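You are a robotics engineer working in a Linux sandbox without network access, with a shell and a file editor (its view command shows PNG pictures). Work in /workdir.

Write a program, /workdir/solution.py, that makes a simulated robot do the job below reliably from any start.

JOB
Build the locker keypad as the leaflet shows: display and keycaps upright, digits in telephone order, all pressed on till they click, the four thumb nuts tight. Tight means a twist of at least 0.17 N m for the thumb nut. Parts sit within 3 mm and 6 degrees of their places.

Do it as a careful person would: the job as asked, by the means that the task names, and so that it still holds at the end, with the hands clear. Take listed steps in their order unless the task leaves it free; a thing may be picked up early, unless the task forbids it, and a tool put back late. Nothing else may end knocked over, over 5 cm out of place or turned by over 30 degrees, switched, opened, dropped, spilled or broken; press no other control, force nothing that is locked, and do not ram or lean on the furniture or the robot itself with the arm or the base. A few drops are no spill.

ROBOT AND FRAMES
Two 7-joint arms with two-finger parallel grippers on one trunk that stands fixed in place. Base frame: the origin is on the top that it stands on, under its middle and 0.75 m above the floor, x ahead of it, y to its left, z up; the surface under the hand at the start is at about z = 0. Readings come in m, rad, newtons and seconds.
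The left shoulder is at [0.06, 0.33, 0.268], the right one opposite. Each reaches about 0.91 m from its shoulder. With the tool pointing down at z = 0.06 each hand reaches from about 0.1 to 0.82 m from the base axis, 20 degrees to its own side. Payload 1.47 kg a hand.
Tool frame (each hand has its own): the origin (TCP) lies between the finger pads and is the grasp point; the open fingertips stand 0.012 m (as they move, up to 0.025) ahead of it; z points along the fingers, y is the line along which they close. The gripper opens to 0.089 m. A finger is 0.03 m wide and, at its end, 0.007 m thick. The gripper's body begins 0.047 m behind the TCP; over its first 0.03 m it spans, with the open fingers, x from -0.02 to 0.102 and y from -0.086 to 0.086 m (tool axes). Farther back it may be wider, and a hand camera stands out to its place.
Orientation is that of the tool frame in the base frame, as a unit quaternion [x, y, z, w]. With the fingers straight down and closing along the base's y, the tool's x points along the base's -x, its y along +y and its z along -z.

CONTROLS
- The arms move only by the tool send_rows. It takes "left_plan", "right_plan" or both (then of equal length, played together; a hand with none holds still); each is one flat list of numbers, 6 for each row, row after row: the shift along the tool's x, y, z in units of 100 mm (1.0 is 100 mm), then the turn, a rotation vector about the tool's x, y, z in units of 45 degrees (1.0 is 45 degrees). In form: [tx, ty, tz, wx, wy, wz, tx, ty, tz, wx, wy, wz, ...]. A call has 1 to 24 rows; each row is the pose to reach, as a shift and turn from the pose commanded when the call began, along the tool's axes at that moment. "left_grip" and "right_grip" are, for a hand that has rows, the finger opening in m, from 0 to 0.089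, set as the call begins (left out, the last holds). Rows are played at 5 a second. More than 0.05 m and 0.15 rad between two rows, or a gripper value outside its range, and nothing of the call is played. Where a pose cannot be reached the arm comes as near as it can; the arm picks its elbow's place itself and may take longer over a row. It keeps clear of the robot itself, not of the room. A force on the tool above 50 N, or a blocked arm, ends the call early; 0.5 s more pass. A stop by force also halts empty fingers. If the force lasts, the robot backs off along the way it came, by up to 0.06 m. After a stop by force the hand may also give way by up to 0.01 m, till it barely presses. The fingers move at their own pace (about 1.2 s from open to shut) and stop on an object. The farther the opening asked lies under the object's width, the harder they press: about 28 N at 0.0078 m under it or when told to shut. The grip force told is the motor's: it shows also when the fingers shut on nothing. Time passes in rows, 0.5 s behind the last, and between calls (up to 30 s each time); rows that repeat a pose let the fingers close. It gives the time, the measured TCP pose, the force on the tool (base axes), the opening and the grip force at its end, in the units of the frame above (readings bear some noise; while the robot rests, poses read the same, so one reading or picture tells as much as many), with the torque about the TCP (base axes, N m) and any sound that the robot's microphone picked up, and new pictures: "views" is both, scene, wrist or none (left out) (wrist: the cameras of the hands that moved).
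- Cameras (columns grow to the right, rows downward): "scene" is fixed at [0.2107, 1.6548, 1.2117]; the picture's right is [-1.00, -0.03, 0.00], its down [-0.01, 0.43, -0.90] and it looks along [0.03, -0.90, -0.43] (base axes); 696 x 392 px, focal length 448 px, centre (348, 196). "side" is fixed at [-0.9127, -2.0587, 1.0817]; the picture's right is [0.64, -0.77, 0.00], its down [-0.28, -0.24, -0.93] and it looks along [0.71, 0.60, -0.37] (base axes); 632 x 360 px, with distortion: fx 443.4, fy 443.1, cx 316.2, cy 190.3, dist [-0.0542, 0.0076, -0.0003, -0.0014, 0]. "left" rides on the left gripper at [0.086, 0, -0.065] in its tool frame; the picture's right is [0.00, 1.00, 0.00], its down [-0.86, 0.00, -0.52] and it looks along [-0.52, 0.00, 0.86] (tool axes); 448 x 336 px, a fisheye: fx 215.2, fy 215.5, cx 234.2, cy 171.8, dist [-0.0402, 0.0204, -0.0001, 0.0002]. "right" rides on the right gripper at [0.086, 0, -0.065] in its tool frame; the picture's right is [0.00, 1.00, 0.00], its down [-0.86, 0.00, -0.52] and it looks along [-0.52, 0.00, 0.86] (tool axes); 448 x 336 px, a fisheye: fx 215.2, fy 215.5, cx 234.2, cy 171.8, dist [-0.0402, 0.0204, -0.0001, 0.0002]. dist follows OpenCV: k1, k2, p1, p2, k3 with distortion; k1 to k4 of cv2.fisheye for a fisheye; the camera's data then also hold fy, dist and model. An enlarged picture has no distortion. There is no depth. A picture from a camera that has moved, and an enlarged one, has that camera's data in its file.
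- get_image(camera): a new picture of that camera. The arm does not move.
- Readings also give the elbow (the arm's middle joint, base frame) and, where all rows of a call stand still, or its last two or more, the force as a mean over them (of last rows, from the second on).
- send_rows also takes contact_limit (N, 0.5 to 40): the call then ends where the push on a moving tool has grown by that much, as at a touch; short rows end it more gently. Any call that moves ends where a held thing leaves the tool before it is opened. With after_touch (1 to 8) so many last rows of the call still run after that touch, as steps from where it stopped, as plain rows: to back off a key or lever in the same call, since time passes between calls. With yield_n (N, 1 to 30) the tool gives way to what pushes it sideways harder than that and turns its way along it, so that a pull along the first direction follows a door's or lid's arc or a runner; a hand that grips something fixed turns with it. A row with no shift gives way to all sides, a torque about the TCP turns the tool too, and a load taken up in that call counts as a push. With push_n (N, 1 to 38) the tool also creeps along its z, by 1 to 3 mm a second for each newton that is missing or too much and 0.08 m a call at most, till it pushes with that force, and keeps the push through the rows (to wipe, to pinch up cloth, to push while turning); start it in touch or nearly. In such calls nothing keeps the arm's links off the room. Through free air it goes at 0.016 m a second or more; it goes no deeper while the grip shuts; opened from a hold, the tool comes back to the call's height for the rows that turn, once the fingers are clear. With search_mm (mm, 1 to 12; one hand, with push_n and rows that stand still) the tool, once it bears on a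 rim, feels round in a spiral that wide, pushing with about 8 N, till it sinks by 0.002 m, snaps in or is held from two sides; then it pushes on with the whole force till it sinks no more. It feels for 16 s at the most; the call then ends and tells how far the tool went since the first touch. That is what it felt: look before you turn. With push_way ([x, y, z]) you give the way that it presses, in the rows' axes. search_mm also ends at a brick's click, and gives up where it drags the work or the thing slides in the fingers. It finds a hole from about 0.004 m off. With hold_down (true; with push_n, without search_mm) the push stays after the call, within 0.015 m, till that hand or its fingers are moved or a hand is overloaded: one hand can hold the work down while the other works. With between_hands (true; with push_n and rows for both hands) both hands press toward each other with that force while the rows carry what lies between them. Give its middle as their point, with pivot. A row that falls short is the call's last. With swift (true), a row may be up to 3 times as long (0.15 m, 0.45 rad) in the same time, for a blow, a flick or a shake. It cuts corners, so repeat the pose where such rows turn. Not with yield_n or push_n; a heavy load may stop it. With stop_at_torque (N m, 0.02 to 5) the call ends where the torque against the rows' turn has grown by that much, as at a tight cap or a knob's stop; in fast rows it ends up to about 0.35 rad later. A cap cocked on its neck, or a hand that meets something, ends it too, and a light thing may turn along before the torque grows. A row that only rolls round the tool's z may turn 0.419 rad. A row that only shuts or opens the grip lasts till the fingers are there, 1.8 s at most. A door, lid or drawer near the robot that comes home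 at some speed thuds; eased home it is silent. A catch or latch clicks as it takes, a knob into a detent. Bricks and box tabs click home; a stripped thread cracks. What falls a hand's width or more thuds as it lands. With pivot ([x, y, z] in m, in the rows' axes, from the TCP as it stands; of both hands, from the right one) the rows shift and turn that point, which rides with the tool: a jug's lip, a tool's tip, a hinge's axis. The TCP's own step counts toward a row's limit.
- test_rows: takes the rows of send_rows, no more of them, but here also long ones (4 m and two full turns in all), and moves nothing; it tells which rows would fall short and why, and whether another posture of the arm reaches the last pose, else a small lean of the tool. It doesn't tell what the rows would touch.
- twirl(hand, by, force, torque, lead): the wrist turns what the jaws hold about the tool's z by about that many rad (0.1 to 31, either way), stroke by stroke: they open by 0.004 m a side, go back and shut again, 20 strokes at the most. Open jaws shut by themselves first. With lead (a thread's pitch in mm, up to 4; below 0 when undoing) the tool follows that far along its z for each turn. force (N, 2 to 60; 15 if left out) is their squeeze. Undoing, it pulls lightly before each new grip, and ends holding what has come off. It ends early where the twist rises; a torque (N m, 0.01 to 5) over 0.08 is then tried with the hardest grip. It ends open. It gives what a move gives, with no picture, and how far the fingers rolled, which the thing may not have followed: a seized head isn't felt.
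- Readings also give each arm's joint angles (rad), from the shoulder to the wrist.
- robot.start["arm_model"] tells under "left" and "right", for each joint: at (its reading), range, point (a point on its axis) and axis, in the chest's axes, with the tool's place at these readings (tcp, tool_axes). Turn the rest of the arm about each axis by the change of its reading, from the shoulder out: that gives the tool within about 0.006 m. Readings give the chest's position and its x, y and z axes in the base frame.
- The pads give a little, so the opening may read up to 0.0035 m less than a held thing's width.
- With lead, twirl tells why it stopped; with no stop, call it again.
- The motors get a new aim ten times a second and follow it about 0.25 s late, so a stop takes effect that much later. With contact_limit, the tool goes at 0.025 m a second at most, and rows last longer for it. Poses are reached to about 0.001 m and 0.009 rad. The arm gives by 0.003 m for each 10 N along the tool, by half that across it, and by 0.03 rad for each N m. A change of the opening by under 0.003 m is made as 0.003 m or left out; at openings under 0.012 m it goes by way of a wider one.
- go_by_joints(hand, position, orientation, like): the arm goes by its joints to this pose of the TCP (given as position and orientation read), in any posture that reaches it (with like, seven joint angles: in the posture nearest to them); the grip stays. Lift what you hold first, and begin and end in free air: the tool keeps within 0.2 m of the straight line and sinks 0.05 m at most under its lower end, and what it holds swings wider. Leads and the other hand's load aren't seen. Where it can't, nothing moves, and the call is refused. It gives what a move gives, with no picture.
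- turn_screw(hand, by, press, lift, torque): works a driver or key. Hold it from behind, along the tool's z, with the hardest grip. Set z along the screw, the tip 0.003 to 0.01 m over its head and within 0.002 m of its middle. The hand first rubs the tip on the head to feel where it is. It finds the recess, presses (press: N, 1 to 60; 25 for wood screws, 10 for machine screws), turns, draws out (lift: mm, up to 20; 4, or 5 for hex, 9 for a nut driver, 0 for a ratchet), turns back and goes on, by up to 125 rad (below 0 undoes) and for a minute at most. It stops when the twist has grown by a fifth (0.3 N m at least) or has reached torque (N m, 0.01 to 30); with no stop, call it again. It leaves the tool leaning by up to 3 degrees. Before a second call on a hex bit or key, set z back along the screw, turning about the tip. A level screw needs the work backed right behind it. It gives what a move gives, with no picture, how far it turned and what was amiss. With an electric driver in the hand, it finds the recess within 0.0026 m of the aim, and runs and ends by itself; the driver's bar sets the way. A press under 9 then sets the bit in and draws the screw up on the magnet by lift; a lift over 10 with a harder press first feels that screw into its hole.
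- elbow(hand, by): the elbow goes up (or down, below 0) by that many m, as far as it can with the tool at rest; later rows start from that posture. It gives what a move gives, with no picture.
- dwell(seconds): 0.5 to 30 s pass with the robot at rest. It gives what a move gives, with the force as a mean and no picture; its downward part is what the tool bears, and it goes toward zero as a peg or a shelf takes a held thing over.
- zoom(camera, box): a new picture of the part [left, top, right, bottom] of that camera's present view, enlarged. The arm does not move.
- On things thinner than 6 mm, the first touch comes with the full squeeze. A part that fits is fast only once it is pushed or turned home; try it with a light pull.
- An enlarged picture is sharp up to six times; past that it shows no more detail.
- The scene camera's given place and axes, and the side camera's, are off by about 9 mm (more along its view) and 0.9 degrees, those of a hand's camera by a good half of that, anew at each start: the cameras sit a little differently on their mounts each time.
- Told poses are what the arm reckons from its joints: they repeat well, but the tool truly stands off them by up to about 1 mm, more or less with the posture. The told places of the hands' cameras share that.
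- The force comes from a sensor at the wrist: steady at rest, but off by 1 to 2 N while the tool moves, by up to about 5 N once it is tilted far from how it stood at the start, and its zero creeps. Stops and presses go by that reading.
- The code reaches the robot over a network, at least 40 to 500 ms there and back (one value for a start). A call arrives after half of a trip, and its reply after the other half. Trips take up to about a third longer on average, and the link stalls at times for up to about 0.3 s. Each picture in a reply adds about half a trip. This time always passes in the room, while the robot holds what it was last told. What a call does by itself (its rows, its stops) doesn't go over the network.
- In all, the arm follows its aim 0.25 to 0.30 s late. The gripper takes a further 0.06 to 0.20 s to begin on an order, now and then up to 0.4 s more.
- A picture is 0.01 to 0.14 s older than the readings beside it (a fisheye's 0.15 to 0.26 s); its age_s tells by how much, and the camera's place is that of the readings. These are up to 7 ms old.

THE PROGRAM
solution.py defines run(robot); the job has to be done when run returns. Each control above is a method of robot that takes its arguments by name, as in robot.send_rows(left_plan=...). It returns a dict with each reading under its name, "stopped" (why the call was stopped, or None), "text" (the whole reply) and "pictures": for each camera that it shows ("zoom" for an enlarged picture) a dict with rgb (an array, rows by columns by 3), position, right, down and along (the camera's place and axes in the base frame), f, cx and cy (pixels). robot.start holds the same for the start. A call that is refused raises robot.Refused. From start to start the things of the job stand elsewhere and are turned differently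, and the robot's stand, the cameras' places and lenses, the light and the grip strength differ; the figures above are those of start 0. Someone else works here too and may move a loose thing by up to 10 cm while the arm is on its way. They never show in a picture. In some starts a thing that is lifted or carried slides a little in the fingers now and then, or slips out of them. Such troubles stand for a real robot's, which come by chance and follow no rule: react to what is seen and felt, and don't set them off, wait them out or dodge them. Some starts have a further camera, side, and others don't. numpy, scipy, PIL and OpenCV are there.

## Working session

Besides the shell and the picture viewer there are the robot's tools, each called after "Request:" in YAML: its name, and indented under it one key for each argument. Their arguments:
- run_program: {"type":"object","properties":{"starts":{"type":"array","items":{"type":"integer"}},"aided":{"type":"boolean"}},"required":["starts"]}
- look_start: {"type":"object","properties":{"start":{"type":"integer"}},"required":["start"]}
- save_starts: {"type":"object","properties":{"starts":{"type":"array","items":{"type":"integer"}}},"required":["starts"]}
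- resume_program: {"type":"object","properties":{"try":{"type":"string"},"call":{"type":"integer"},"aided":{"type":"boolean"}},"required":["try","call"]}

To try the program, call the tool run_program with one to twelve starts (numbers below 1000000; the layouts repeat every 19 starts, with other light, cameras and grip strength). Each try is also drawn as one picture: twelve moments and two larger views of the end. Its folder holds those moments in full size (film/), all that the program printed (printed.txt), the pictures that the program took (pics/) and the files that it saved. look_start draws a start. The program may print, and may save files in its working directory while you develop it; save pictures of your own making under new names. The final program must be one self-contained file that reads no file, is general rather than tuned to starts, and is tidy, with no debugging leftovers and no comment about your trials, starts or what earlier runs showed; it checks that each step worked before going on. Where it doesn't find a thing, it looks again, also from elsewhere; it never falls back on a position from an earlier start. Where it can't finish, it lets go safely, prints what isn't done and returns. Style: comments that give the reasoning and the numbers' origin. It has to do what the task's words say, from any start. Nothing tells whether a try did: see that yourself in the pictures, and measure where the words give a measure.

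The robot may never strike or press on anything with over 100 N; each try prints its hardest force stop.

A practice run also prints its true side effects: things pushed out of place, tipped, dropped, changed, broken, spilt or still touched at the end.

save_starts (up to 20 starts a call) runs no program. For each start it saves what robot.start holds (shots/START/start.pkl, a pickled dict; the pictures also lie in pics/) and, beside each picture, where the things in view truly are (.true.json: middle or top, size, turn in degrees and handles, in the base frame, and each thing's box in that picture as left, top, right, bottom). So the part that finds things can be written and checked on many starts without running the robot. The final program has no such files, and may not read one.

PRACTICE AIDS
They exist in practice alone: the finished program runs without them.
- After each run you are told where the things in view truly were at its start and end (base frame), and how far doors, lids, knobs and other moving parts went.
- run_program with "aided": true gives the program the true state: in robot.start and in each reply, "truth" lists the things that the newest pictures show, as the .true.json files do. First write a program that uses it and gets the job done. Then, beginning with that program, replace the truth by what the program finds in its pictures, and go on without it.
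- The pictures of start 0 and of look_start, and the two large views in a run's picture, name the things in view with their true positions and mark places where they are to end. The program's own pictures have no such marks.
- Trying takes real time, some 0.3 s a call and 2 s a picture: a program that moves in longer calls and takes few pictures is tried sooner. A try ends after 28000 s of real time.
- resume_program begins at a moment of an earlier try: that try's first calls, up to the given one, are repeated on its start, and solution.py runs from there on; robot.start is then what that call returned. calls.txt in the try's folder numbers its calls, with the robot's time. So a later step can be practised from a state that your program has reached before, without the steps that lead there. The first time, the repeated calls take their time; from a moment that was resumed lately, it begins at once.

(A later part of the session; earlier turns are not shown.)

```bash
cd /workdir && ls && cat mk.sh && wc -l src/* && cat undef.py && cat src/x_dbg.py
```

```text
calL7.pkl
calR7.pkl
e1.py
e2.py
e3.py
e4.py
e5.py
exp.py
exp2.py
exp3.py
expdrop.py
g1.py
g2.py
g3.py
g4.py
g5.py
glyph_avg.pkl
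glyph_poses.pkl
glyphs.pkl
lg.sh
lib.py
lib0.py
m.png
m1.png
m2.png
mk.sh
mont.py
nutsets.py
old
pics
runs
shots
solution.py
src
start0
sub.py
t1.py
t10.py
t11.py
t12.py
t13.py
t14.py
t15.py
t16.py
t17.py
t18.py
t19.py
t2.py
t20.py
t21.py
t22.py
t23.py
t24.py
t25.py
t26.py
t27.py
t28.py
t3.py
t30.py
t31.py
t32.py
t33.py
t34.py
t35.py
t36.py
t37.py
t38.py
t39.py
t4.py
t40.py
t41.py
t42.py
t43.py
t44.py
t45.py
t46.py
t47.py
t48.py
t49.py
t5.py
t50.py
t51.py
t52.py
t53.py
t54.py
t6.py
t7.py
t8.py
t9.py
tr.py
tr2.py
undef.py
v
vis.py
zo.py
#!/bin/bash
cd /workdir; cat src/[a-w]_*.py src/x_*.py ${1:-exp.py} > solution.py; python3 -c "import ast;ast.parse(open('solution.py').read())"
   147 src/a_base.py
   179 src/b_parts.py
   193 src/c_vision.py
   126 src/c_wprints.py
   202 src/d_arm.py
   173 src/d_map.py
   326 src/e_bench.py
   276 src/f_handling.py
   305 src/g_job.py
    16 src/x_data.py
    64 src/x_dbg.py
  2007 total
import symtable,builtins,sys,ast
src=open(sys.argv[1] if len(sys.argv)>1 else 'solution.py').read()
t=symtable.symtable(src,'s','exec'); top={s.get_name() for s in t.get_symbols() if s.is_assigned() or s.is_imported() or s.is_namespace()}
used=set()
def walk(t):
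    for s in t.get_symbols():
        if s.is_referenced() and (s.is_global() or t.get_type()=='module'):
            used.add(s.get_name())
            if s.get_name() not in top and not hasattr(builtins,s.get_name()): print('undefined',s.get_name(),t.get_name())
    for c in t.get_children(): walk(c)
walk(t); print('unused',sorted(top-used))
tree=ast.parse(src); defs={n.name for n in ast.walk(tree) if isinstance(n,ast.FunctionDef)}
attrs={n.attr for n in ast.walk(tree) if isinstance(n,ast.Attribute)}
stored={n.attr for n in ast.walk(tree) if isinstance(n,ast.Attribute) and isinstance(n.ctx,ast.Store)}
print('no such', {n.attr for n in ast.walk(tree) if isinstance(n,ast.Attribute) and isinstance(n.value,ast.Name) and n.value.id in('self','arm','part','nut','job')}-defs-stored)
print('unused methods', defs-attrs-used)


import pickle as _pickle
np.set_printoptions(suppress=True, linewidth=170, precision=2)
def ps(pose):
    lean = np.degrees(swing(Z, pose.R[:, 2]))
    return '(%.2f %.2f %.2f | yaw %.2f lean %.2f %.2f)' % (*(pose.p * 1000), np.degrees(pose.yaw), lean[0], lean[1])
def st(arm, reply, tag=''):
    extra = {k: v for k, v in reply.items() if not k.startswith(('left_', 'right_', 'chest', 'head', 'left j', 'right j', 'stopped in')) and k not in ('t', 'text', 'stopped', 'pictures', 'truth')}
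    n = arm.name
    print(tag, 't', reply['t'], n, np.array(reply[n + '_position']) * 1000, 'F', reply.get(n + '_mean force', reply[n + '_wrist_force']), 'M', reply[n + '_moment'], 'open', reply[n + '_opening'], 'gf', reply[n + '_grip_force'], 'STOP ' + reply['stopped'][:90] if reply['stopped'] else '', extra or '')
_n = [0]
def overlay(view, items, tag='', scale=2):
    im = cv2.resize(view.image.astype(np.uint8)[:, :, ::-1], None, fx=scale, fy=scale, interpolation=cv2.INTER_CUBIC)
    for k, (shape, pose) in enumerate(items):
        pts = visible_edges(shape, pose, view, ())[0]
        for u in view.project(pts):
            cv2.circle(im, tuple(np.round(((u + .5) * scale - .5) * 16).astype(int)), 18, [(0, 0, 255), (255, 0, 255), (0, 255, 255)][k % 3], -1, cv2.LINE_AA, 4)
    cv2.putText(im, tag, (4, im.shape[0] - 6), 0, 0.6, (0, 255, 255), 1)
    return im
def save(view, items, tag=''):
    _n[0] += 1
    cv2.imwrite('o%03d_%s.jpg' % (_n[0], tag), overlay(view, items, tag))
    dump(view, 'v%03d_%s.pkl' % (_n[0], tag))
def dump(view, name):
    a = view.arm
    _pickle.dump(dict(rgb=cv2.imencode('.png', view.image.astype(np.uint8))[1], f=view.f, centre=view.centre, told=(view.told.p, view.told.R), camera=(view.camera.p, view.camera.R), tool=(view.fingers[0].pose.p, view.fingers[0].pose.R), opening=view.fingers[1].low[1] * 2), open(name, 'wb'))
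class FakeArm:
    def __init__(self): self.mount = None
def load(name, arm=None):
    d = _pickle.load(open(name, 'rb'))
    if d['rgb'].ndim < 3: d['rgb'] = cv2.imdecode(d['rgb'], 1)
    told, cam = Pose(*d['told']), Pose(*d['camera'])
    pic = dict(rgb=d['rgb'], f=d['f'], cx=d['centre'][0] + .5, cy=d['centre'][1] + .5, position=told.p, right=told.R[:, 0], down=told.R[:, 1], along=told.R[:, 2])
    arm = arm or FakeArm()
    if arm.mount is None: arm.mount = told.inverse() @ cam
    arm.pose, arm.opening = Pose(*d['tool']), d['opening']
    v = View(pic, arm); v.rgb = d['rgb']; v.tool = arm.pose; v.name = name.split('/')[-1]
    return v
import time as _time
_job = [None]; _t0 = _time.time()
def log(*a):
    j = _job[0]
    print('[%d %.0f %.0f]' % (j.left.robot.count, j.left.readings['t'], _time.time() - _t0) if j else '', *a)
def hs(h):
    return '(%.1f %.1f %.1f | p %.1f r %.1f)' % (*(h.p * 1000), np.degrees(np.arctan2(h.R[0, 2], -h.R[2, 2])), np.degrees(np.arcsin(np.clip(h.R[1, 2], -1, 1))))
def note(views, shape, pose, tag):
    for v in views:
        _n[0] += 1
        cv2.imwrite('o%03d_%s.jpg' % (_n[0], tag), overlay(v, [(shape, pose)], '%d %s' % (_n[0], tag), 1), [cv2.IMWRITE_JPEG_QUALITY, 88])
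        dump(v, 'v%03d_%s_%s.pkl' % (_n[0], v.arm.name, tag))
        _pickle.dump((shape.name, pose.p, pose.R), open('p%03d.pkl' % _n[0], 'wb'))
_SH = lambda: {s.name: s for s in (HOUSING, BOARD, PLATE, DISPLAY, CAP, NUT)}
def checkpoint(job):
    def P(p): return dict(shape=p.shape.name, p=p.pose.p, R=p.pose.R, rough=p.rough, label=p.label, done=p.done)
    _pickle.dump(dict(mat=(job.mat.p, job.mat.R), mounts=[(a.mount.p, a.mount.R) for a in job.arms], loose=[P(p) for p in job.loose], fitted=[P(p) for p in job.fitted],
                      model=job.left.robot.start['arm_model'], lens=[a.lens for a in job.arms], count=job.left.robot.count), open('ck%d.pkl' % job.left.robot.count, 'wb'))
    import resource; log('CHECKPOINT', job.left.robot.count, len(job.fitted), 'rss', resource.getrusage(0).ru_maxrss // 1024, 'cpu', round(_time.process_time()))
def restore(job, d):
    def Q(e):
        p = Part(_SH()[e['shape']], Pose(e['p'], e['R']), e['rough']); p.label = e['label']; p.done = e.get('done', True); return p
    job.mat = Pose(*d['mat']); job.loose = [Q(e) for e in d['loose']]; job.fitted = [Q(e) for e in d['fitted']]
    for a, m in zip(job.arms, d['mounts']): a.mount = Pose(*m)
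    job.stale = False
```

```bash
cd /workdir && cat src/a_base.py src/b_parts.py
```

```text
import collections
import contextlib
import functools
import itertools

import cv2
import numpy as np
from scipy import ndimage
from scipy.spatial.transform import Rotation

MM = 1e-3
DEG = np.pi / 180
X, Y, Z = np.eye(3)


class Trouble(Exception):
    """A step has failed in a way that calls for a new look and a new attempt."""


class NoWay(Trouble):
    """An arm has no free way to its aim."""


# ---------------------------------------------------------------- geometry

def unit(v):
    return v / np.maximum(np.linalg.norm(v, axis=-1, keepdims=True), 1e-12)


def turn(rotvec):
    return Rotation.from_rotvec(np.asarray(rotvec, float)).as_matrix()


def rotvec(matrix):
    return Rotation.from_matrix(matrix).as_rotvec()


def wrap(angle):
    return (angle + np.pi) % (2 * np.pi) - np.pi


def swing(a, b):
    """The shortest turn that takes the unit vector a to b, as a rotation vector."""
    axis = np.cross(a, b)
    return unit(axis) * np.arctan2(np.linalg.norm(axis), a @ b)


class Pose:
    """A place p and an orientation R; a @ b chains two poses."""

    def __init__(self, p=(0, 0, 0), R=np.eye(3)):
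        self.p, self.R = np.array(p, float), np.array(R, float)

    def __matmul__(self, other):
        return Pose(self.apply(other.p), self.R @ other.R)

    def apply(self, points):
        return np.asarray(points, float) @ self.R.T + self.p

    def inverse(self):
        return Pose(-self.R.T @ self.p, self.R.T)

    def shifted(self, by):
        return Pose(self.p + by, self.R)

    @property
    def yaw(self):
        return np.arctan2(self.R[1, 0] - self.R[0, 1], self.R[0, 0] + self.R[1, 1])

    @property
    def tilt(self):
        return np.arccos(np.clip(self.R[2, 2], -1, 1))


def flat(x, y, z, yaw=0.0):
    return Pose((x, y, z), turn(yaw * Z))


def gap(a, b):
    """Distance and angle between two poses."""
    return np.linalg.norm(a.p - b.p), np.linalg.norm(rotvec(a.R.T @ b.R))


FINGERS_DOWN = np.diag([-1.0, 1.0, -1.0])


def down(yaw, lean=0.0):
    """Tool orientation with the fingers down. At yaw 0 the camera is on the -x side;
    a positive lean turns about the closing line and lowers the camera."""
    return turn(yaw * Z) @ turn(-lean * Y) @ FINGERS_DOWN


def lean_and_yaw(R):
    """Splits a tool orientation into a turn off the vertical and a yaw as in down()."""
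    lean = swing(-Z, R[:, 2])
    return lean, Pose(R=turn(-lean) @ R @ FINGERS_DOWN).yaw


class Box:
    """A solid block, given by two opposite corners in the frame of a pose."""

    def __init__(self, low, high, pose=Pose()):
        self.low, self.high, self.pose = np.minimum(low, high), np.maximum(low, high), pose

    def moved(self, pose):
        return Box(self.low, self.high, pose @ self.pose)

    def corners(self):
        return self.pose.apply(list(itertools.product(*zip(self.low, self.high))))

    def bounds(self):
        return self.corners.min(0), self.corners.max(0)

    def distance(self, points):
        """How far the points are from the block; negative inside."""
        q = (points - self.pose.p) @ self.pose.R
        d = np.maximum(self.low - q, q - self.high)
        return np.linalg.norm(np.maximum(d, 0), axis=-1) + np.minimum(d.max(-1), 0)

    def hides(self, points, eye, shrink):
        """Which points the block covers as seen from the eye (slab test)."""
        q = (points - self.pose.p) @ self.pose.R
        d = (eye - points) @ self.pose.R
        d = np.where(abs(d) < 1e-9, 1e-9, d)
        a, b = (self.low + shrink - q) / d, (self.high - shrink - q) / d
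        enter, leave = np.minimum(a, b).max(-1), np.maximum(a, b).min(-1)
        return (leave > np.maximum(enter, 0)) & (enter < 1)

    def skin(self, step):
        """Points on the block's surface, no more than step apart."""
        axes = [np.linspace(a, b, int(np.ceil((b - a) / step)) + 1) for a, b in zip(self.low, self.high)]
        q = np.stack(np.meshgrid(*axes), -1).reshape(-1, 3)
        return self.pose.apply(q[(np.isclose(q, self.low) | np.isclose(q, self.high)).any(1)])


def block(x, y, z):
    """A Box from three ranges in mm."""
    low, high = np.array([x, y, z], float).T * MM
    return Box(low, high)


def disc(radius, z):
    """Four blocks that together are nearly round (mm)."""
    return [block(radius * np.array([-0.92, 0.92]), radius * np.array([-0.39, 0.39]), z).moved(flat(0, 0, 0, k * np.pi / 4))
            for k in range(4)]


# ---------------------------------------------------------------- the parts
# Sizes are in mm, as measured on the parts with the hand cameras. Each part's x points to
# the top of the keypad, its y to the left and its z out of its face.

def line(a, b, count, margin=0.15):
    """Points along an edge, each with the edge's direction."""
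    a, b = np.array(a, float) * MM, np.array(b, float) * MM
    along = np.linspace(margin, 1 - margin, count)[:, None]
    return np.c_[a + along * (b - a), np.tile(unit(b - a), (count, 1))]


def outline(corners, z, step, margin=0.15):
    ends = zip(corners, corners[1:] + corners[:1])
    return np.vstack([line((*a, z), (*b, z), max(2, round(np.hypot(*np.subtract(a, b)) / step)), margin)
                      for a, b in ends])


def rectangle(x, y, z, half_x, half_y, step, margin=0.15):
    return outline([(x + half_x, y - half_y), (x + half_x, y + half_y),
                    (x - half_x, y + half_y), (x - half_x, y - half_y)], z, step, margin)


def circle(x, y, z, radius, count):
    a = np.arange(count) * 2 * np.pi / count
    return np.c_[np.c_[x + radius * np.cos(a), y + radius * np.sin(a), np.full(count, z)] * MM,
                 -np.sin(a), np.cos(a), np.zeros(count)]


class Shape:
    """What the camera should see of a part: sharp edges, thin bright lines, and the blocks
    that hide them and that the hand has to keep clear of."""

    def __init__(self, name, edges, solids, lines=()):
        self.name, self.solids = name, solids
        self.points = np.vstack([*edges, *lines])
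        self.thin = np.arange(len(self.points)) >= sum(map(len, edges))

    def placed(self, pose):
        return [solid.moved(pose) for solid in self.solids]

    def depth(self, R):
        """How far the part reaches down below its origin when turned like this."""
        return -min((solid.corners @ R[2]).min() for solid in self.solids)

    def seen_from(self, eye):
        """Edge points and directions in the part's frame, and which are thin lines."""
        shown = ~hidden(self.points[:, :3], eye, self.solids)
        return self.points[shown], self.thin[shown]

    def edges_from(self, eyes):
        """Edge points, their directions and their weights for each of many eyes."""
        edges = self.seen_from(eyes[0])[0].astype(np.float32)
        return edges[:, :3], edges[:, 3:], 1.0


class SmallShape(Shape):
    """A convex part, whose edges each lie between two faces. An edge is an outline where one
    face is turned to the eye and the other away; between two seen faces it is only a crease.
    Each row of edges: point, direction, the faces' normals, rounding, weight as a crease."""

    def __init__(self, name, edges, solids):
        self.name, self.solids, self.table = name, solids, np.vstack(edges)
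        self.points, self.first, self.second, self.rounding, self.crease = np.split(self.table, [6, 9, 12, 13], 1)

    def facing(self, eyes):
        a, b = (eyes @ normal.T - (self.points[:, :3] * normal).sum(1) for normal in (self.first, self.second))
        return a, b, (a * b < 0) + (np.minimum(a, b) > 0) * self.crease[:, 0]

    def seen_from(self, eye):
        a, b, weights = self.facing(eye)
        # On a rounded edge the outline runs where the line of sight grazes it.
        normal = unit(np.where((a * b < 0)[:, None], abs(b)[:, None] * self.first + abs(a)[:, None] * self.second,
                               self.first + self.second))
        edges = np.c_[self.points[:, :3] + self.rounding * (normal - self.first - self.second), self.points[:, 3:]]
        return edges[weights > 0.5], np.zeros((weights > 0.5).sum(), bool)

    def edges_from(self, eyes):
        points = self.points[:, :3] - 0.35 * self.rounding * (self.first + self.second)
        weights = self.facing(eyes)[2]
        used = np.argsort(-weights)[:, :(weights > 0).sum(1).max()]
        return np.float32(points)[used], np.float32(self.points)[used, 3:], np.float32(np.take_along_axis(weights, used, 1))


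def between(edges, first, second, rounding=0.0, crease=1.0):
    return np.hstack([edges, *(np.broadcast_to(v, (len(edges), 3)) for v in (first, second)),
                      np.tile([rounding * MM, crease], (len(edges), 1))])


def rounded_box(half, rounding, step, crease):
    edges = []
    for k, a, b in itertools.product(range(3), (1, -1), (1, -1)):
        along, first, second = np.roll(np.eye(3), -k, 0) * [[1], [a], [b]]
        middle = (first + second) * half
        edges.append(between(line(middle - along * half, middle + along * half, round(2 * half[k] / step)),
                             first, second, rounding, crease))
    return edges


def rim(z, radius, count, first, second, crease=1.0):
    """A round edge between two faces whose normals rise by these angles (degrees)."""
    edges = circle(0, 0, z, radius, count)
    normals = [unit(edges[:, :3] * [1, 1, 0]) * np.cos(rise * DEG) + Z * np.sin(rise * DEG) for rise in (first, second)]
    return between(edges, *normals, crease=crease)


def hidden(points, eye, solids, shrink=0.4 * MM):
    covered = np.zeros(points.shape[:-1], bool)
    for solid in solids:
        covered |= solid.hides(points, eye, shrink)
    return covered


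KEY_ORDER = "123456789C0K"  # K is the green OK key
KEY_PLACES = [(40 - 44 * row, 44 - 44 * column) for row in range(4) for column in range(3)]
STUD_PLACES = [(137, 66), (137, -66), (-137, 66), (-137, -66)]

# The housing's origin is the middle of its underside.
HOUSING = Shape(
    "housing",
    [rectangle(0, 0, 26, 149.7, 84.7, 8, 0.03), rectangle(0, 0, 26, 124, 72, 8, 0.03),
     outline([(22.5, -7.1), (22.5, 7.1), (45, 7.1), (45, 20.3), (67.8, 0), (45, -20.3), (45, -7.1)], 6.3, 2.5),
     *[rectangle(x, 0, 11.7, 4.8, 59.6, 12) for x in (-90, 0, 90)]],
    [block((-150, 150), (72 * s, 85 * s), (0, 26)) for s in (1, -1)]
    + [block((124 * s, 150 * s), (-85, 85), (0, 26)) for s in (1, -1)]
    + [block((-150, 150), (-85, 85), (0, 6)), block((150, 166), (-9, 9), (4, 22))]
    + [block((x - 3, x + 3), (y - 3, y + 3), (26, 41)) for x, y in STUD_PLACES])

# The board's origin is the middle of its upper face.
BOARD = Shape(
    "circuit board",
    [rectangle(0, 0, 0, 120, 68, 7, 0.03), rectangle(102, 0, 7, 3.9, 20, 5),
     *[rectangle(x, y, 23.7, 2.9, 2.9, 3, 0.33) for x, y in KEY_PLACES],
     *[rectangle(x, y, 10, 7.75, 7.75, 7, 0.3) for x, y in KEY_PLACES]],
    [block((-120, 120), (-68, 68), (-2, 0)), block((98, 106), (-20, 20), (0, 7))]
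    + [block((x - 8, x + 8), (y - 8, y + 8), (0, 10)) for x, y in KEY_PLACES]
    + [block((x - 3, x + 3), (y - 3, y + 3), (10, 24)) for x, y in KEY_PLACES],
    [rectangle(94.1, 0, 0, 21.1, 45.9, 8), *[rectangle(x, y, 0, 10.4, 10.4, 7, 0.25) for x, y in KEY_PLACES]])

# The plate's origin is the middle of its upper face; a flange stands on each long side.
PLATE = Shape(
    "front plate",
    [rectangle(0, 0, 0, 149.8, 84.7, 8, 0.03), rectangle(94, 0, 0, 22.7, 47.6, 6),
     *[rectangle(x, y, 0, 9.1, 9.1, 6, 0.25) for x, y in KEY_PLACES],
     *[circle(x, y, 0, 3.3, 8) for x, y in STUD_PLACES]],
    [block((-150, 150), (-85, 85), (-2.5, 0))] + [block((-85, 85), (82.5 * s, 85 * s), (0, 27.5)) for s in (1, -1)])

# The origins of cap and display are their middles. A cap has a square socket underneath.
CAP = SmallShape("keycap", rounded_box(np.array([14, 14, 8]), 1.5, 3.5, 0.4), [block((-14, 14), (-14, 14), (-8, 8))])
DISPLAY = SmallShape(
    "display", [*rounded_box(np.array([20, 45, 9]), 1.0, 7, 0.1), between(rectangle(0, 0, 9, 14.7, 39.85, 5, 0.1), Z, Z)],
    [block((-20, 20), (-45, 45), (-9, 9))])

# A nut's origin is the middle of its knurled and chamfered disc, which stands on a boss.
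# The disc hides the boss from 40 degrees above the level on.
NUT = SmallShape(
    "thumb nut",
    [*[rim(5.65 * s, 11.33, 24, 90 * s, 45 * s) for s in (1, -1)], *[rim(4.3 * s, 12.35, 24, 45 * s, 0, 0) for s in (1, -1)],
     rim(-9.5, 6.45, 12, -90, -50), rim(5.65, 2.75, 10, 90, 90), rim(-9.5, 2.75, 10, -90, -90),
     *[between(line(turn(a * Z) @ (12.45, 0, -4.3), turn(a * Z) @ (12.45, 0, 4.3), 3, 0.25),
               turn((a - 0.2) * Z) @ X, turn((a + 0.2) * Z) @ X, crease=0) for a in np.arange(16) * np.pi / 8]],
    disc(12.4, (-5.3, 5.3)) + [block((-5, 5), (-5, 5), (-9.5, 0))])

# The mat's origin is the middle of its near upper edge.
MAT = Shape(
    "mat",
    [line((0, -450, z), (0, 450, z), 60, 0.02) for z in (0, -12)]
    + [line((0, y, z), (400, y, z), 25, 0.03) for y in (-450, 450) for z in (0, -12)],
    [block((0, 535), (-450, 450), (-12, 0))])

# What is fixed, in the mat's frame: the table, the battens under the plate, the leaflet (leaning
# back by 31 degrees), the parcel locker, the window sill and the wall.
FLOORS = [*MAT.solids, block((-250, 545), (-605, 605), (-50, -12))]
BATTENS = [block((43, 56), (157, 311), (0, 8)), block((281, 294), (157, 311), (0, 8))]
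ROOM = [block((0, 150), (-213, 213), (0, 330)).moved(Pose((0.329, 0, 0), turn(31.2 * DEG * Y))),
        block((85, 600), (-1500, -635), (-700, 1000)), block((450, 600), (-400, 800), (330, 450)),
        block((545, 700), (-1500, 1500), (-700, 1500))]
MAT_TOP = 0.012
```

```bash
cd /workdir && cat src/c_vision.py src/c_wprints.py
```

```text
# ---------------------------------------------------------------- pictures

# How far a pose may be off its guess (m and rad, along and about x, y, z).
ON_A_SURFACE = np.array([5 * MM, 5 * MM, 0.5 * MM, 0.002, 0.002, 0.05])
ANYHOW = np.array([5 * MM, 5 * MM, 5 * MM, 0.1, 0.1, 0.1])


class View:
    """An enlarged (distortion-free) picture from a hand's camera."""

    def __init__(self, picture, arm):
        self.image = picture["rgb"].astype(np.float32)
        self.f = picture["f"]
        self.centre = np.array([picture["cx"], picture["cy"]]) - 0.5  # told from the pixels' corner
        axes = np.c_[picture["right"], picture["down"], picture["along"]]
        self.told = Pose(picture["position"], Rotation.from_matrix(axes).as_matrix())
        self.arm = arm
        self.fingers = [solid.moved(arm.pose) for solid in gripper(arm.opening, camera=False)]

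    @property
    def camera(self):
        return self.told @ self.arm.mount

    def project(self, points):
        camera = self.camera
        q = (points - camera.p) @ camera.R
        return self.centre + self.f * q[..., :2] / np.maximum(q[..., 2:], 1e-3)

    def inside(self, pixels, margin=3):
        return (pixels.min(-1) > margin) & (pixels.max(-1) < len(self.image) - 1 - margin)

    def sample(self, pixels, image=None):
        pixels = pixels.astype(np.float32)
        return cv2.remap(self.image if image is None else image, pixels[..., 0], pixels[..., 1],
                         cv2.INTER_CUBIC, borderMode=cv2.BORDER_REPLICATE)

    def tints(self):
        """Per pixel its warmth (red over blue), greenness and brightness, all as logarithms,
        so that exposure and colour cast only add a constant."""
        r, g, b = cv2.split(np.log(cv2.GaussianBlur(self.image, (0, 0), 1.0) + 6))
        return cv2.merge([r - b, g - (r + b) / 2, (r + g + b) / 3])

    def nearest_edges(self):
        """For eight directions of an edge, every pixel's way (columns, rows) to the nearest such edge.
        The brightness has to change by some 5 % a pixel; shadows and grain stay below that."""
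        tints = cv2.GaussianBlur(self.tints, (0, 0), 0.8) * np.float32([1.5, 1.5, 1])
        dx, dy = (cv2.Sobel(tints, cv2.CV_32F, *order) / 8 for order in ((1, 0), (0, 1)))
        xx, yy, xy = (dx * dx).sum(2), (dy * dy).sum(2), (dx * dy).sum(2)
        normal = 0.5 * np.arctan2(2 * xy, xx - yy)
        strength = 1000 * np.sqrt(xx + yy)
        edges = cv2.Canny(*[(strength * f(normal)).astype(np.int16) for f in (np.cos, np.sin)], 30, 55, L2gradient=True)
        pixels, ways = np.indices(edges.shape, np.int16)[::-1].transpose(1, 2, 0), []
        for k in range(8):
            layer = (edges > 0) & (abs(np.cos(normal - k * np.pi / 8)) < np.sin(19 * DEG))
            layer[0, 0] = True
            labels = cv2.distanceTransformWithLabels(np.uint8(~layer), cv2.DIST_L2, 5, labelType=cv2.DIST_LABEL_PIXEL)[1]
            ways.append((pixels[layer][labels - 1] - pixels).clip(-127, 127).astype(np.int8))
        return np.array(ways)


def search(shape, guesses, views, slacks, freedom, axes=np.eye(3), blockers=()):
    """Draws many guesses at once onto the nearest like edges in the views, within each of the
    shrinking slacks (m) in turn, and drops the worst on the way. freedom (m, rad, along and about
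    the axes) limits the steps. Gives the best pose and the share of its edges that were met."""
    places, turns = np.array([g.p for g in guesses]), np.array([g.R for g in guesses])
    stiffness = np.kron(np.eye(2), axes.T) / np.array(freedom)[:, None]
    for slack in np.repeat(slacks, 2):
        matrix, pull, met, expected = stiffness.T @ stiffness, 0, 0, 4
        for view in views:
            camera = view.camera
            points, directions, weights = shape.edges_from(np.einsum("nji,nj->ni", turns, camera.p - places))
            onto = np.float32(turns.transpose(0, 2, 1) @ camera.R)
            arms, d = points @ onto, directions @ onto
            q = arms + np.float32((places - camera.p) @ camera.R)[:, None]
            depth = np.maximum(q[..., 2:], 0.01)
            at = q[..., :2] / depth
            along = unit(d[..., :2] - at * d[..., 2:])
            layer = np.round(np.arctan2(along[..., 1], along[..., 0]) * 8 / np.pi).astype(int) % 8
            pixels = np.round(view.f * at + view.centre).astype(int)
            weights = weights * view.inside(pixels)
            if blockers:
                weights = weights * ~hidden(guesses[0].apply(points), camera.p, blockers)
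            pixels = pixels.clip(0, len(view.image) - 1)
            way = view.nearest_edges[layer, pixels[..., 1], pixels[..., 0]] * depth / view.f
            normal = along[..., ::-1] * np.float32([-1, 1])
            slope = np.dstack([normal, -(normal * at).sum(2)])
            rows = np.dstack([slope, np.cross(arms, slope)]) @ np.float32(np.kron(np.eye(2), camera.R.T))
            hit = weights / (1 + (way ** 2).sum(2) / (slack + depth[..., 0] / view.f) ** 2) ** 2
            weighted = (rows * hit[..., None]).transpose(0, 2, 1) / slack ** 2
            matrix, pull = matrix + weighted @ rows, pull + weighted @ (way * normal).sum(2, keepdims=True)
            met, expected = met + hit.sum(1), expected + weights.sum(1)
        step = np.linalg.solve(matrix, pull)[..., 0]
        best = np.argsort(-met / expected)[:max(8, int(0.6 * len(places)))]
        places, turns = (places + step[:, :3])[best], (turn(step[:, 3:]) @ turns)[best]
    return Pose(places[0], turns[0]), (met / expected).max()


def find_edges(view, points, directions, thin, reach):
    """Looks across each expected edge for the real one, up to reach pixels away.
    Gives the found pixels, the edges' normals and their contrast (0 where none was found)."""
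    at = view.project(points)
    along = unit(view.project(points + 0.1 * MM * directions) - at)
    normal = np.c_[-along[:, 1], along[:, 0]]
    steps = np.arange(-reach - 2, reach + 2.01, 0.25)
    across = at[:, None] + steps[:, None] * normal[:, None]
    profile = sum(view.sample(across + side * along[:, None]) for side in (-1.2, 0, 1.2)) / 3
    # Grey levels per pixel: the colour's slope for an edge, the brightness's bend for a line.
    response = 4 * np.linalg.norm(ndimage.gaussian_filter1d(profile, 3, axis=1, order=1), axis=2)
    response[thin] = -32 * ndimage.gaussian_filter1d(profile[thin].mean(2), 3, axis=1, order=2)
    before, here, after = response[:, :-2], response[:, 1:-1], response[:, 2:]
    peaks = (here >= before) & (here > after) & (abs(steps[1:-1]) <= reach) & (here > 2)
    merit = peaks * np.sqrt(abs(here)) * np.exp(-(steps[1:-1] / reach) ** 2)
    best = np.arange(len(at)), merit.argmax(1)
    a, b, c = before[best], here[best], after[best]
    offset = steps[1:-1][best[1]] + np.clip(0.125 * (a - c) / np.minimum(a - 2 * b + c, -1e-6), -0.25, 0.25)
    return at + offset[:, None] * normal, normal, np.where(merit[best] > 0, b, 0)


def visible_edges(shape, pose, view, blockers):
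    """The shape's edge points that this view shows, in the base frame."""
    edges, thin = shape.seen_from(pose.inverse().apply(view.camera.p))
    points, directions = pose.apply(edges[:, :3]), edges[:, 3:] @ pose.R.T
    shown = view.inside(view.project(points)) & ~hidden(points, view.camera.p, [*blockers, *view.fingers])
    # Next to a pad the light fades, and the shade's border would be taken for the edge.
    shown &= np.min([finger.distance(points) for finger in view.fingers], 0) > 3 * MM
    return points[shown], directions[shown], thin[shown]


def fit(shape, pose, views, reaches, freedom, axes=np.eye(3), blockers=(), prior=None, calibrate=None):
    """Moves a pose till the shape's edges lie on those in the views (Gauss-Newton, with
    the edges sought anew within each of the shrinking reaches, in pixels).

    freedom tells how far (m, rad, along and about the axes) the pose may be off the prior.
    The told places of several views disagree by some 0.3 mm, so each gets a shift of its own.
    With an arm to calibrate, its camera's mount is corrected too.
    Gives the pose and the share of the visible edge points that were found on their place.
    """
    prior, shifts, share = prior or pose, np.zeros((len(views), 3)), 0.0
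    spreads = [*freedom, *np.repeat([8 * MM, 0.6 * DEG] if calibrate else [1e-7] * 2, 3), *[0.3 * MM] * shifts.size]
    stiffness = np.kron(np.eye(4 + len(views)), axes.T) / np.array(spreads)[:, None]
    for reach in reaches:
        matches, expected = [], 0
        for k, view in enumerate(views):
            seen = pose.shifted(shifts[k])
            points, directions, thin = visible_edges(shape, seen, view, blockers)
            expected += len(points)
            if len(points):
                pixels, normals, contrast = find_edges(view, points, directions, thin, reach)
                ok = contrast > 0
                matches.append((k, seen.inverse().apply(points[ok]), pixels[ok], normals[ok], contrast[ok]))
        if sum(len(match[1]) for match in matches) < 8:
            return pose, 0.0
        for _ in range(4):
            mount = calibrate.mount if calibrate else Pose()
            rows = [stiffness]
            errors = [stiffness @ np.r_[pose.p - prior.p, rotvec(pose.R @ prior.R.T), mount.p, rotvec(mount.R), shifts.ravel()]]
            on_place = 0
            for k, local, pixels, normals, contrast in matches:
                view, points = views[k], pose.apply(local) + shifts[k]
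                camera = view.camera
                q = (points - camera.p) @ camera.R
                error = ((view.project(points) - pixels) * normals).sum(1)
                own = np.c_[normals, -(normals * q[:, :2]).sum(1) / q[:, 2]] * view.f / q[:, 2:]
                slope = own @ camera.R.T
                # Cauchy weights; faint edges count less, and neighbours share their errors.
                weight = 0.5 * np.sqrt(np.minimum(contrast / 10, 4) / (1 + (error / (0.3 * reach)) ** 2))
                rows.append(np.c_[slope, np.cross(points - pose.p, slope), -own, -np.cross(q, own),
                                  np.kron(np.eye(len(views))[k], slope)] * weight[:, None])
                errors.append(error * weight)
                on_place += (abs(error) < 0.6 + 0.25 * MM * view.f / q[:, 2]).sum()
            step = np.linalg.lstsq(np.vstack(rows), -np.concatenate(errors), rcond=None)[0].reshape(-1, 3)
            pose, shifts = Pose(pose.p + step[0], turn(step[1]) @ pose.R), shifts + step[4:]
            if calibrate:
                calibrate.mount = mount @ Pose(step[2], turn(step[3]))
        share = on_place / max(expected, 20)
    return pose, share


def scattered(pose, spread, count, axes=np.eye(3)):
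    """The pose and guesses round it, spread (m, rad) along and about the axes."""
    steps = np.random.default_rng(0).normal(size=(count, 2, 3)) * np.reshape(spread, (2, 3)) @ axes.T
    return [pose] + [Pose(pose.p + shift, turn(twist) @ pose.R) for shift, twist in steps[1:]]


def locate(shape, pose, views, freedom, axes=np.eye(3), blockers=(), count=24):
    """Finds a shape that is expected about a pose; gives its pose and the share of its edges found."""
    guesses = scattered(pose, 0.6 * freedom, count, axes)
    near = search(shape, guesses, views, (2.5 * MM, 1.2 * MM, 0.6 * MM), freedom, axes, blockers)[0]
    return fit(shape, near, views, (4, 2.5, 1.5), freedom, axes, blockers, pose)


# ---------------------------------------------------------------- reading the prints
# The outlines of the keys' signs, traced from enlarged pictures: corners in tenths of a mm to the
# right and up from the face's middle. Every sign is underlined.

SIGNS = {
    "1": "22,102 -11,102 -54,74 -54,48 -12,73 -12,-44 -55,-44 -55,-70 61,-70 61,-44 22,-44",
    "2": "-35,96 -52,80 -61,55 -27,53 -17,74 6,77 19,67 21,48 12,32 -41,-16 -61,-44 -61,-70 58,-70 58,-42 -22,-42 "
         "-11,-27 38,15 53,39 55,64 46,85 25,100 -8,103",
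    "3": "-21,102 -48,87 -62,56 -28,54 -21,70 -4,77 17,71 21,47 8,33 -20,30 -20,5 10,3 24,-9 23,-32 8,-44 -19,-41 "
         "-31,-19 -64,-22 -55,-47 -38,-63 -10,-70 27,-67 51,-50 60,-19 49,7 21,19 43,29 54,47 53,71 41,91 15,102",
    "4": "6,102 -67,-9 -67,-34 12,-34 11,-70 44,-70 44,-34 67,-34 67,-9 44,-9 44,102 | 12,69 11,-9 -39,-9",
    "5": "-52,103 -57,7 -26,7 -9,17 12,16 25,1 25,-25 11,-43 -16,-42 -30,-22 -63,-25 -52,-52 -26,-68 13,-70 44,-56 "
         "60,-28 60,6 47,31 24,44 -3,45 -24,35 -21,77 51,77 51,103",
    "6": "-19,101 -46,80 -59,42 -59,-11 -48,-46 -24,-67 12,-71 41,-58 56,-34 58,-1 48,25 25,40 -5,40 -29,24 -22,62 "
         "-5,76 14,74 23,59 55,64 41,91 17,103 | 9,16 22,3 25,-19 20,-36 7,-45 -11,-43 -23,-26 -25,-1 -13,14",
    "7": "58,102 -60,102 -60,75 25,75 -12,16 -30,-29 -36,-70 0,-70 5,-31 20,13 58,77",
    "8": "-27,100 -50,84 -58,57 -50,33 -30,21 -51,9 -61,-13 -58,-40 -43,-60 -13,-70 28,-67 53,-49 61,-19 52,8 28,21 "
         "46,31 56,52 52,79 35,96 8,103 | -11,9 13,8 25,-6 24,-32 14,-45 -10,-47 -25,-35 -26,-5 | -10,79 9,78 20,69 "
         "21,46 11,33 -11,32 -23,45 -22,69",
    "9": "-19,102 -46,88 -59,63 -59,29 -46,2 -21,-9 7,-6 26,8 20,-26 6,-43 -16,-42 -27,-27 -58,-31 -47,-54 -29,-67 "
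         "2,-71 29,-62 48,-39 58,0 56,54 41,87 16,102 | 5,76 18,64 24,41 17,21 -3,14 -20,22 -27,41 -24,63 -12,75",
    "C": "-13,102 -44,91 -66,71 -77,40 -78,2 -69,-31 -49,-55 -17,-69 27,-69 61,-54 82,-23 51,-12 37,-32 16,-43 "
         "-13,-41 -34,-24 -44,9 -39,49 -20,70 10,75 34,67 49,47 80,56 60,86 28,101",
    "0": "-2,103 -32,96 -51,73 -59,35 -57,-17 -44,-52 -19,-69 17,-69 43,-51 56,-14 57,41 47,78 28,97 | 5,76 18,66 "
         "24,35 22,-21 11,-42 -13,-43 -24,-20 -25,46 -16,73",
    "K": "8,58 8,-26 25,-26 26,4 36,12 67,-27 87,-26 48,22 85,57 64,58 26,19 26,58 | -50,60 -77,52 -90,32 -91,4 "
         "-81,-17 -62,-27 -37,-28 -17,-18 -6,2 -6,31 -20,53 | -38,45 -25,32 -23,10 -29,-7 -44,-15 -65,-10 -73,9 "
         "-71,32 -59,45"}
UNDERLINE = [(-7, -8.9), (7.1, -8.9), (7.1, -10.66), (-7, -10.66)]
INK = {key: [np.array([corner.split(",") for corner in loop.split()], float) / 10 for loop in sign.split("|")] + [UNDERLINE]
       for key, sign in SIGNS.items()}
# The display shows a line of text above six dashes.
INK["display"] = [[(x - 4.05, -8.75), (x + 4.05, -8.75), (x + 4.05, -10.4), (x - 4.05, -10.4)] for x in np.arange(-27.4, 28, 10.8)]
PIXEL = 0.5  # mm of a face to a pixel of its picture


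def detail(picture):
    """Leaves out what changes slowly over a face, as glare and shade do."""
    return picture - cv2.GaussianBlur(picture, (0, 0), 3 / PIXEL)


@functools.cache
def drawn(label):
    """A small picture of a print. The digits and dashes are dark on light, C and OK white on colour."""
    half = (36, 13) if label == "display" else (11, 12)
    fine = np.zeros((20 * half[1], 20 * half[0]), np.float32)
    cv2.fillPoly(fine, [np.int32(10 * (np.multiply(loop, [1, -1]) + half)) for loop in INK[label]], 1)
    if label == "display":
        fine[20:120, 45:-45] = 0.4  # the text blurs to a grey band
    picture = cv2.resize(fine, None, fx=0.1 / PIXEL, fy=0.1 / PIXEL, interpolation=cv2.INTER_AREA)
    return detail(picture if label in ("C", "K") else -picture)


@functools.cache
def printed(shape, label):
    """The shape with the edges of its print, which are much sharper than its own rounded ones."""
    top = shape.solids[0].high[2] / MM
    # A chord meets the curve that it stands for at 0.21 of its length from either end.
    edges = [outline([(up, -right) for right, up in loop], top, 2.5, 0.21) for loop in INK[label]]
    return SmallShape(shape.name, [shape.table, between(np.vstack(edges), Z, Z)], shape.solids)


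def likeness(shape, pose, view, labels):
    """How well each print correlates with the part's face in this view, give or take 1.5 mm."""
    rows, columns = np.add(drawn(labels[0]).shape, 6)
    x, y = np.meshgrid(*[(n / 2 - 0.5 - np.arange(n)) * PIXEL * MM for n in (rows, columns)], indexing="ij")
    pixels = view.project(pose.apply(np.dstack([x, y, np.full_like(x, shape.solids[0].high[2])])))
    face = view.sample(pixels, view.tints)[..., 2]
    face = detail(np.pad(face[3:-3, 3:-3], 3, "edge"))
    return np.array([cv2.matchTemplate(face, drawn(label), cv2.TM_CCOEFF_NORMED).max() for label in labels])


def read_print(shape, pose, views):
    """Tries every way round that a cap's or the display's box can be. Gives the pose that has the
    print upright, the print's label and its correlation, which is low if no print is seen."""
    labels = KEY_ORDER if shape is CAP else ["display"]
    best = pose, None, 0.0
    for yaw, over in itertools.product(range(0, 360, 90 if shape is CAP else 180), (0, np.pi)):
        turned = pose @ Pose(R=turn(yaw * DEG * Z) @ turn(over * X))
        # A face counts the less the more it is seen edge on, and not at all within 15 degrees of that.
        weights = [max(unit(view.camera.p - pose.p) @ turned.R[:, 2] - 0.25, 0) for view in views]
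        if any(weights):
            merit = np.average([likeness(shape, turned, view, labels) for view in views], 0, weights)
            if merit.max() > best[2]:
                best = turned, labels[merit.argmax()], merit.max()
    return best


def recognise(shape, pose, views):
    """The exact pose of a cap or the display and its label. Where no print is seen the label
    is None, and the large face that is best seen is taken for the underside."""
    upright, label, correlation = read_print(shape, pose, views)
    log('   read', label, round(correlation, 2), ps(upright))
    if correlation > (0.5 if shape is CAP else 0.25):
        upright, share = locate(printed(shape, label), upright, views, ANYHOW * [0.4, 0.4, 0.4, 2, 2, 0.5])
        again = read_print(shape, upright, views)
        log('   again', again[1], round(again[2], 2), round(share, 2), ps(upright))
        # The right print correlates by 0.85 or more (the display's, only sketched, by 0.6).
        if share > 0.75 and again[1] == label and again[2] > (0.72 if shape is CAP else 0.3):
            return again[:2]
    facing = max((unit(view.camera.p - pose.p) @ pose.R[:, 2] for view in views), key=abs)
    return pose @ Pose(R=turn(np.pi * X * (facing > 0))), None


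def way_up(pose, views):
    """A nut's exact pose. Its disc looks the same from both sides, but the mouth of its dark
    hole lies 4 mm farther out on the side of the boss, which a slanting view shows."""
    def merit(pose, share):
        for view in views:
            facing = unit(view.camera.p - pose.p) @ pose.R[:, 2]
            rings = np.array([circle(0, 0, 5.5 if facing > 0 else -9.5, radius, 16)[:, :3] for radius in (1.8, 3.8)])
            hole, face = view.sample(view.project(pose.apply(rings)), view.tints)[..., 2].mean(1)
            share += abs(facing) * (face - hole) / len(views)
        return share

    both = [fit(NUT, pose @ Pose(R=turn(over * X)), views, (3, 2), ANYHOW * 0.3) for over in (0, np.pi)]
    log('   way up', [round(merit(*b), 2) for b in both], [round(b[1], 2) for b in both])
    return max(both, key=lambda found: merit(*found))[0]


def levelled(pose):
    """A nut's tilt is seen only to some 2 degrees, and at rest it has none or over 30."""
    upright = np.sign(pose.R[2, 2]) * Z
    return Pose(pose.p, turn(swing(pose.R[:, 2], upright)) @ pose.R) if abs(pose.R[2, 2]) > np.cos(15 * DEG) else pose
```

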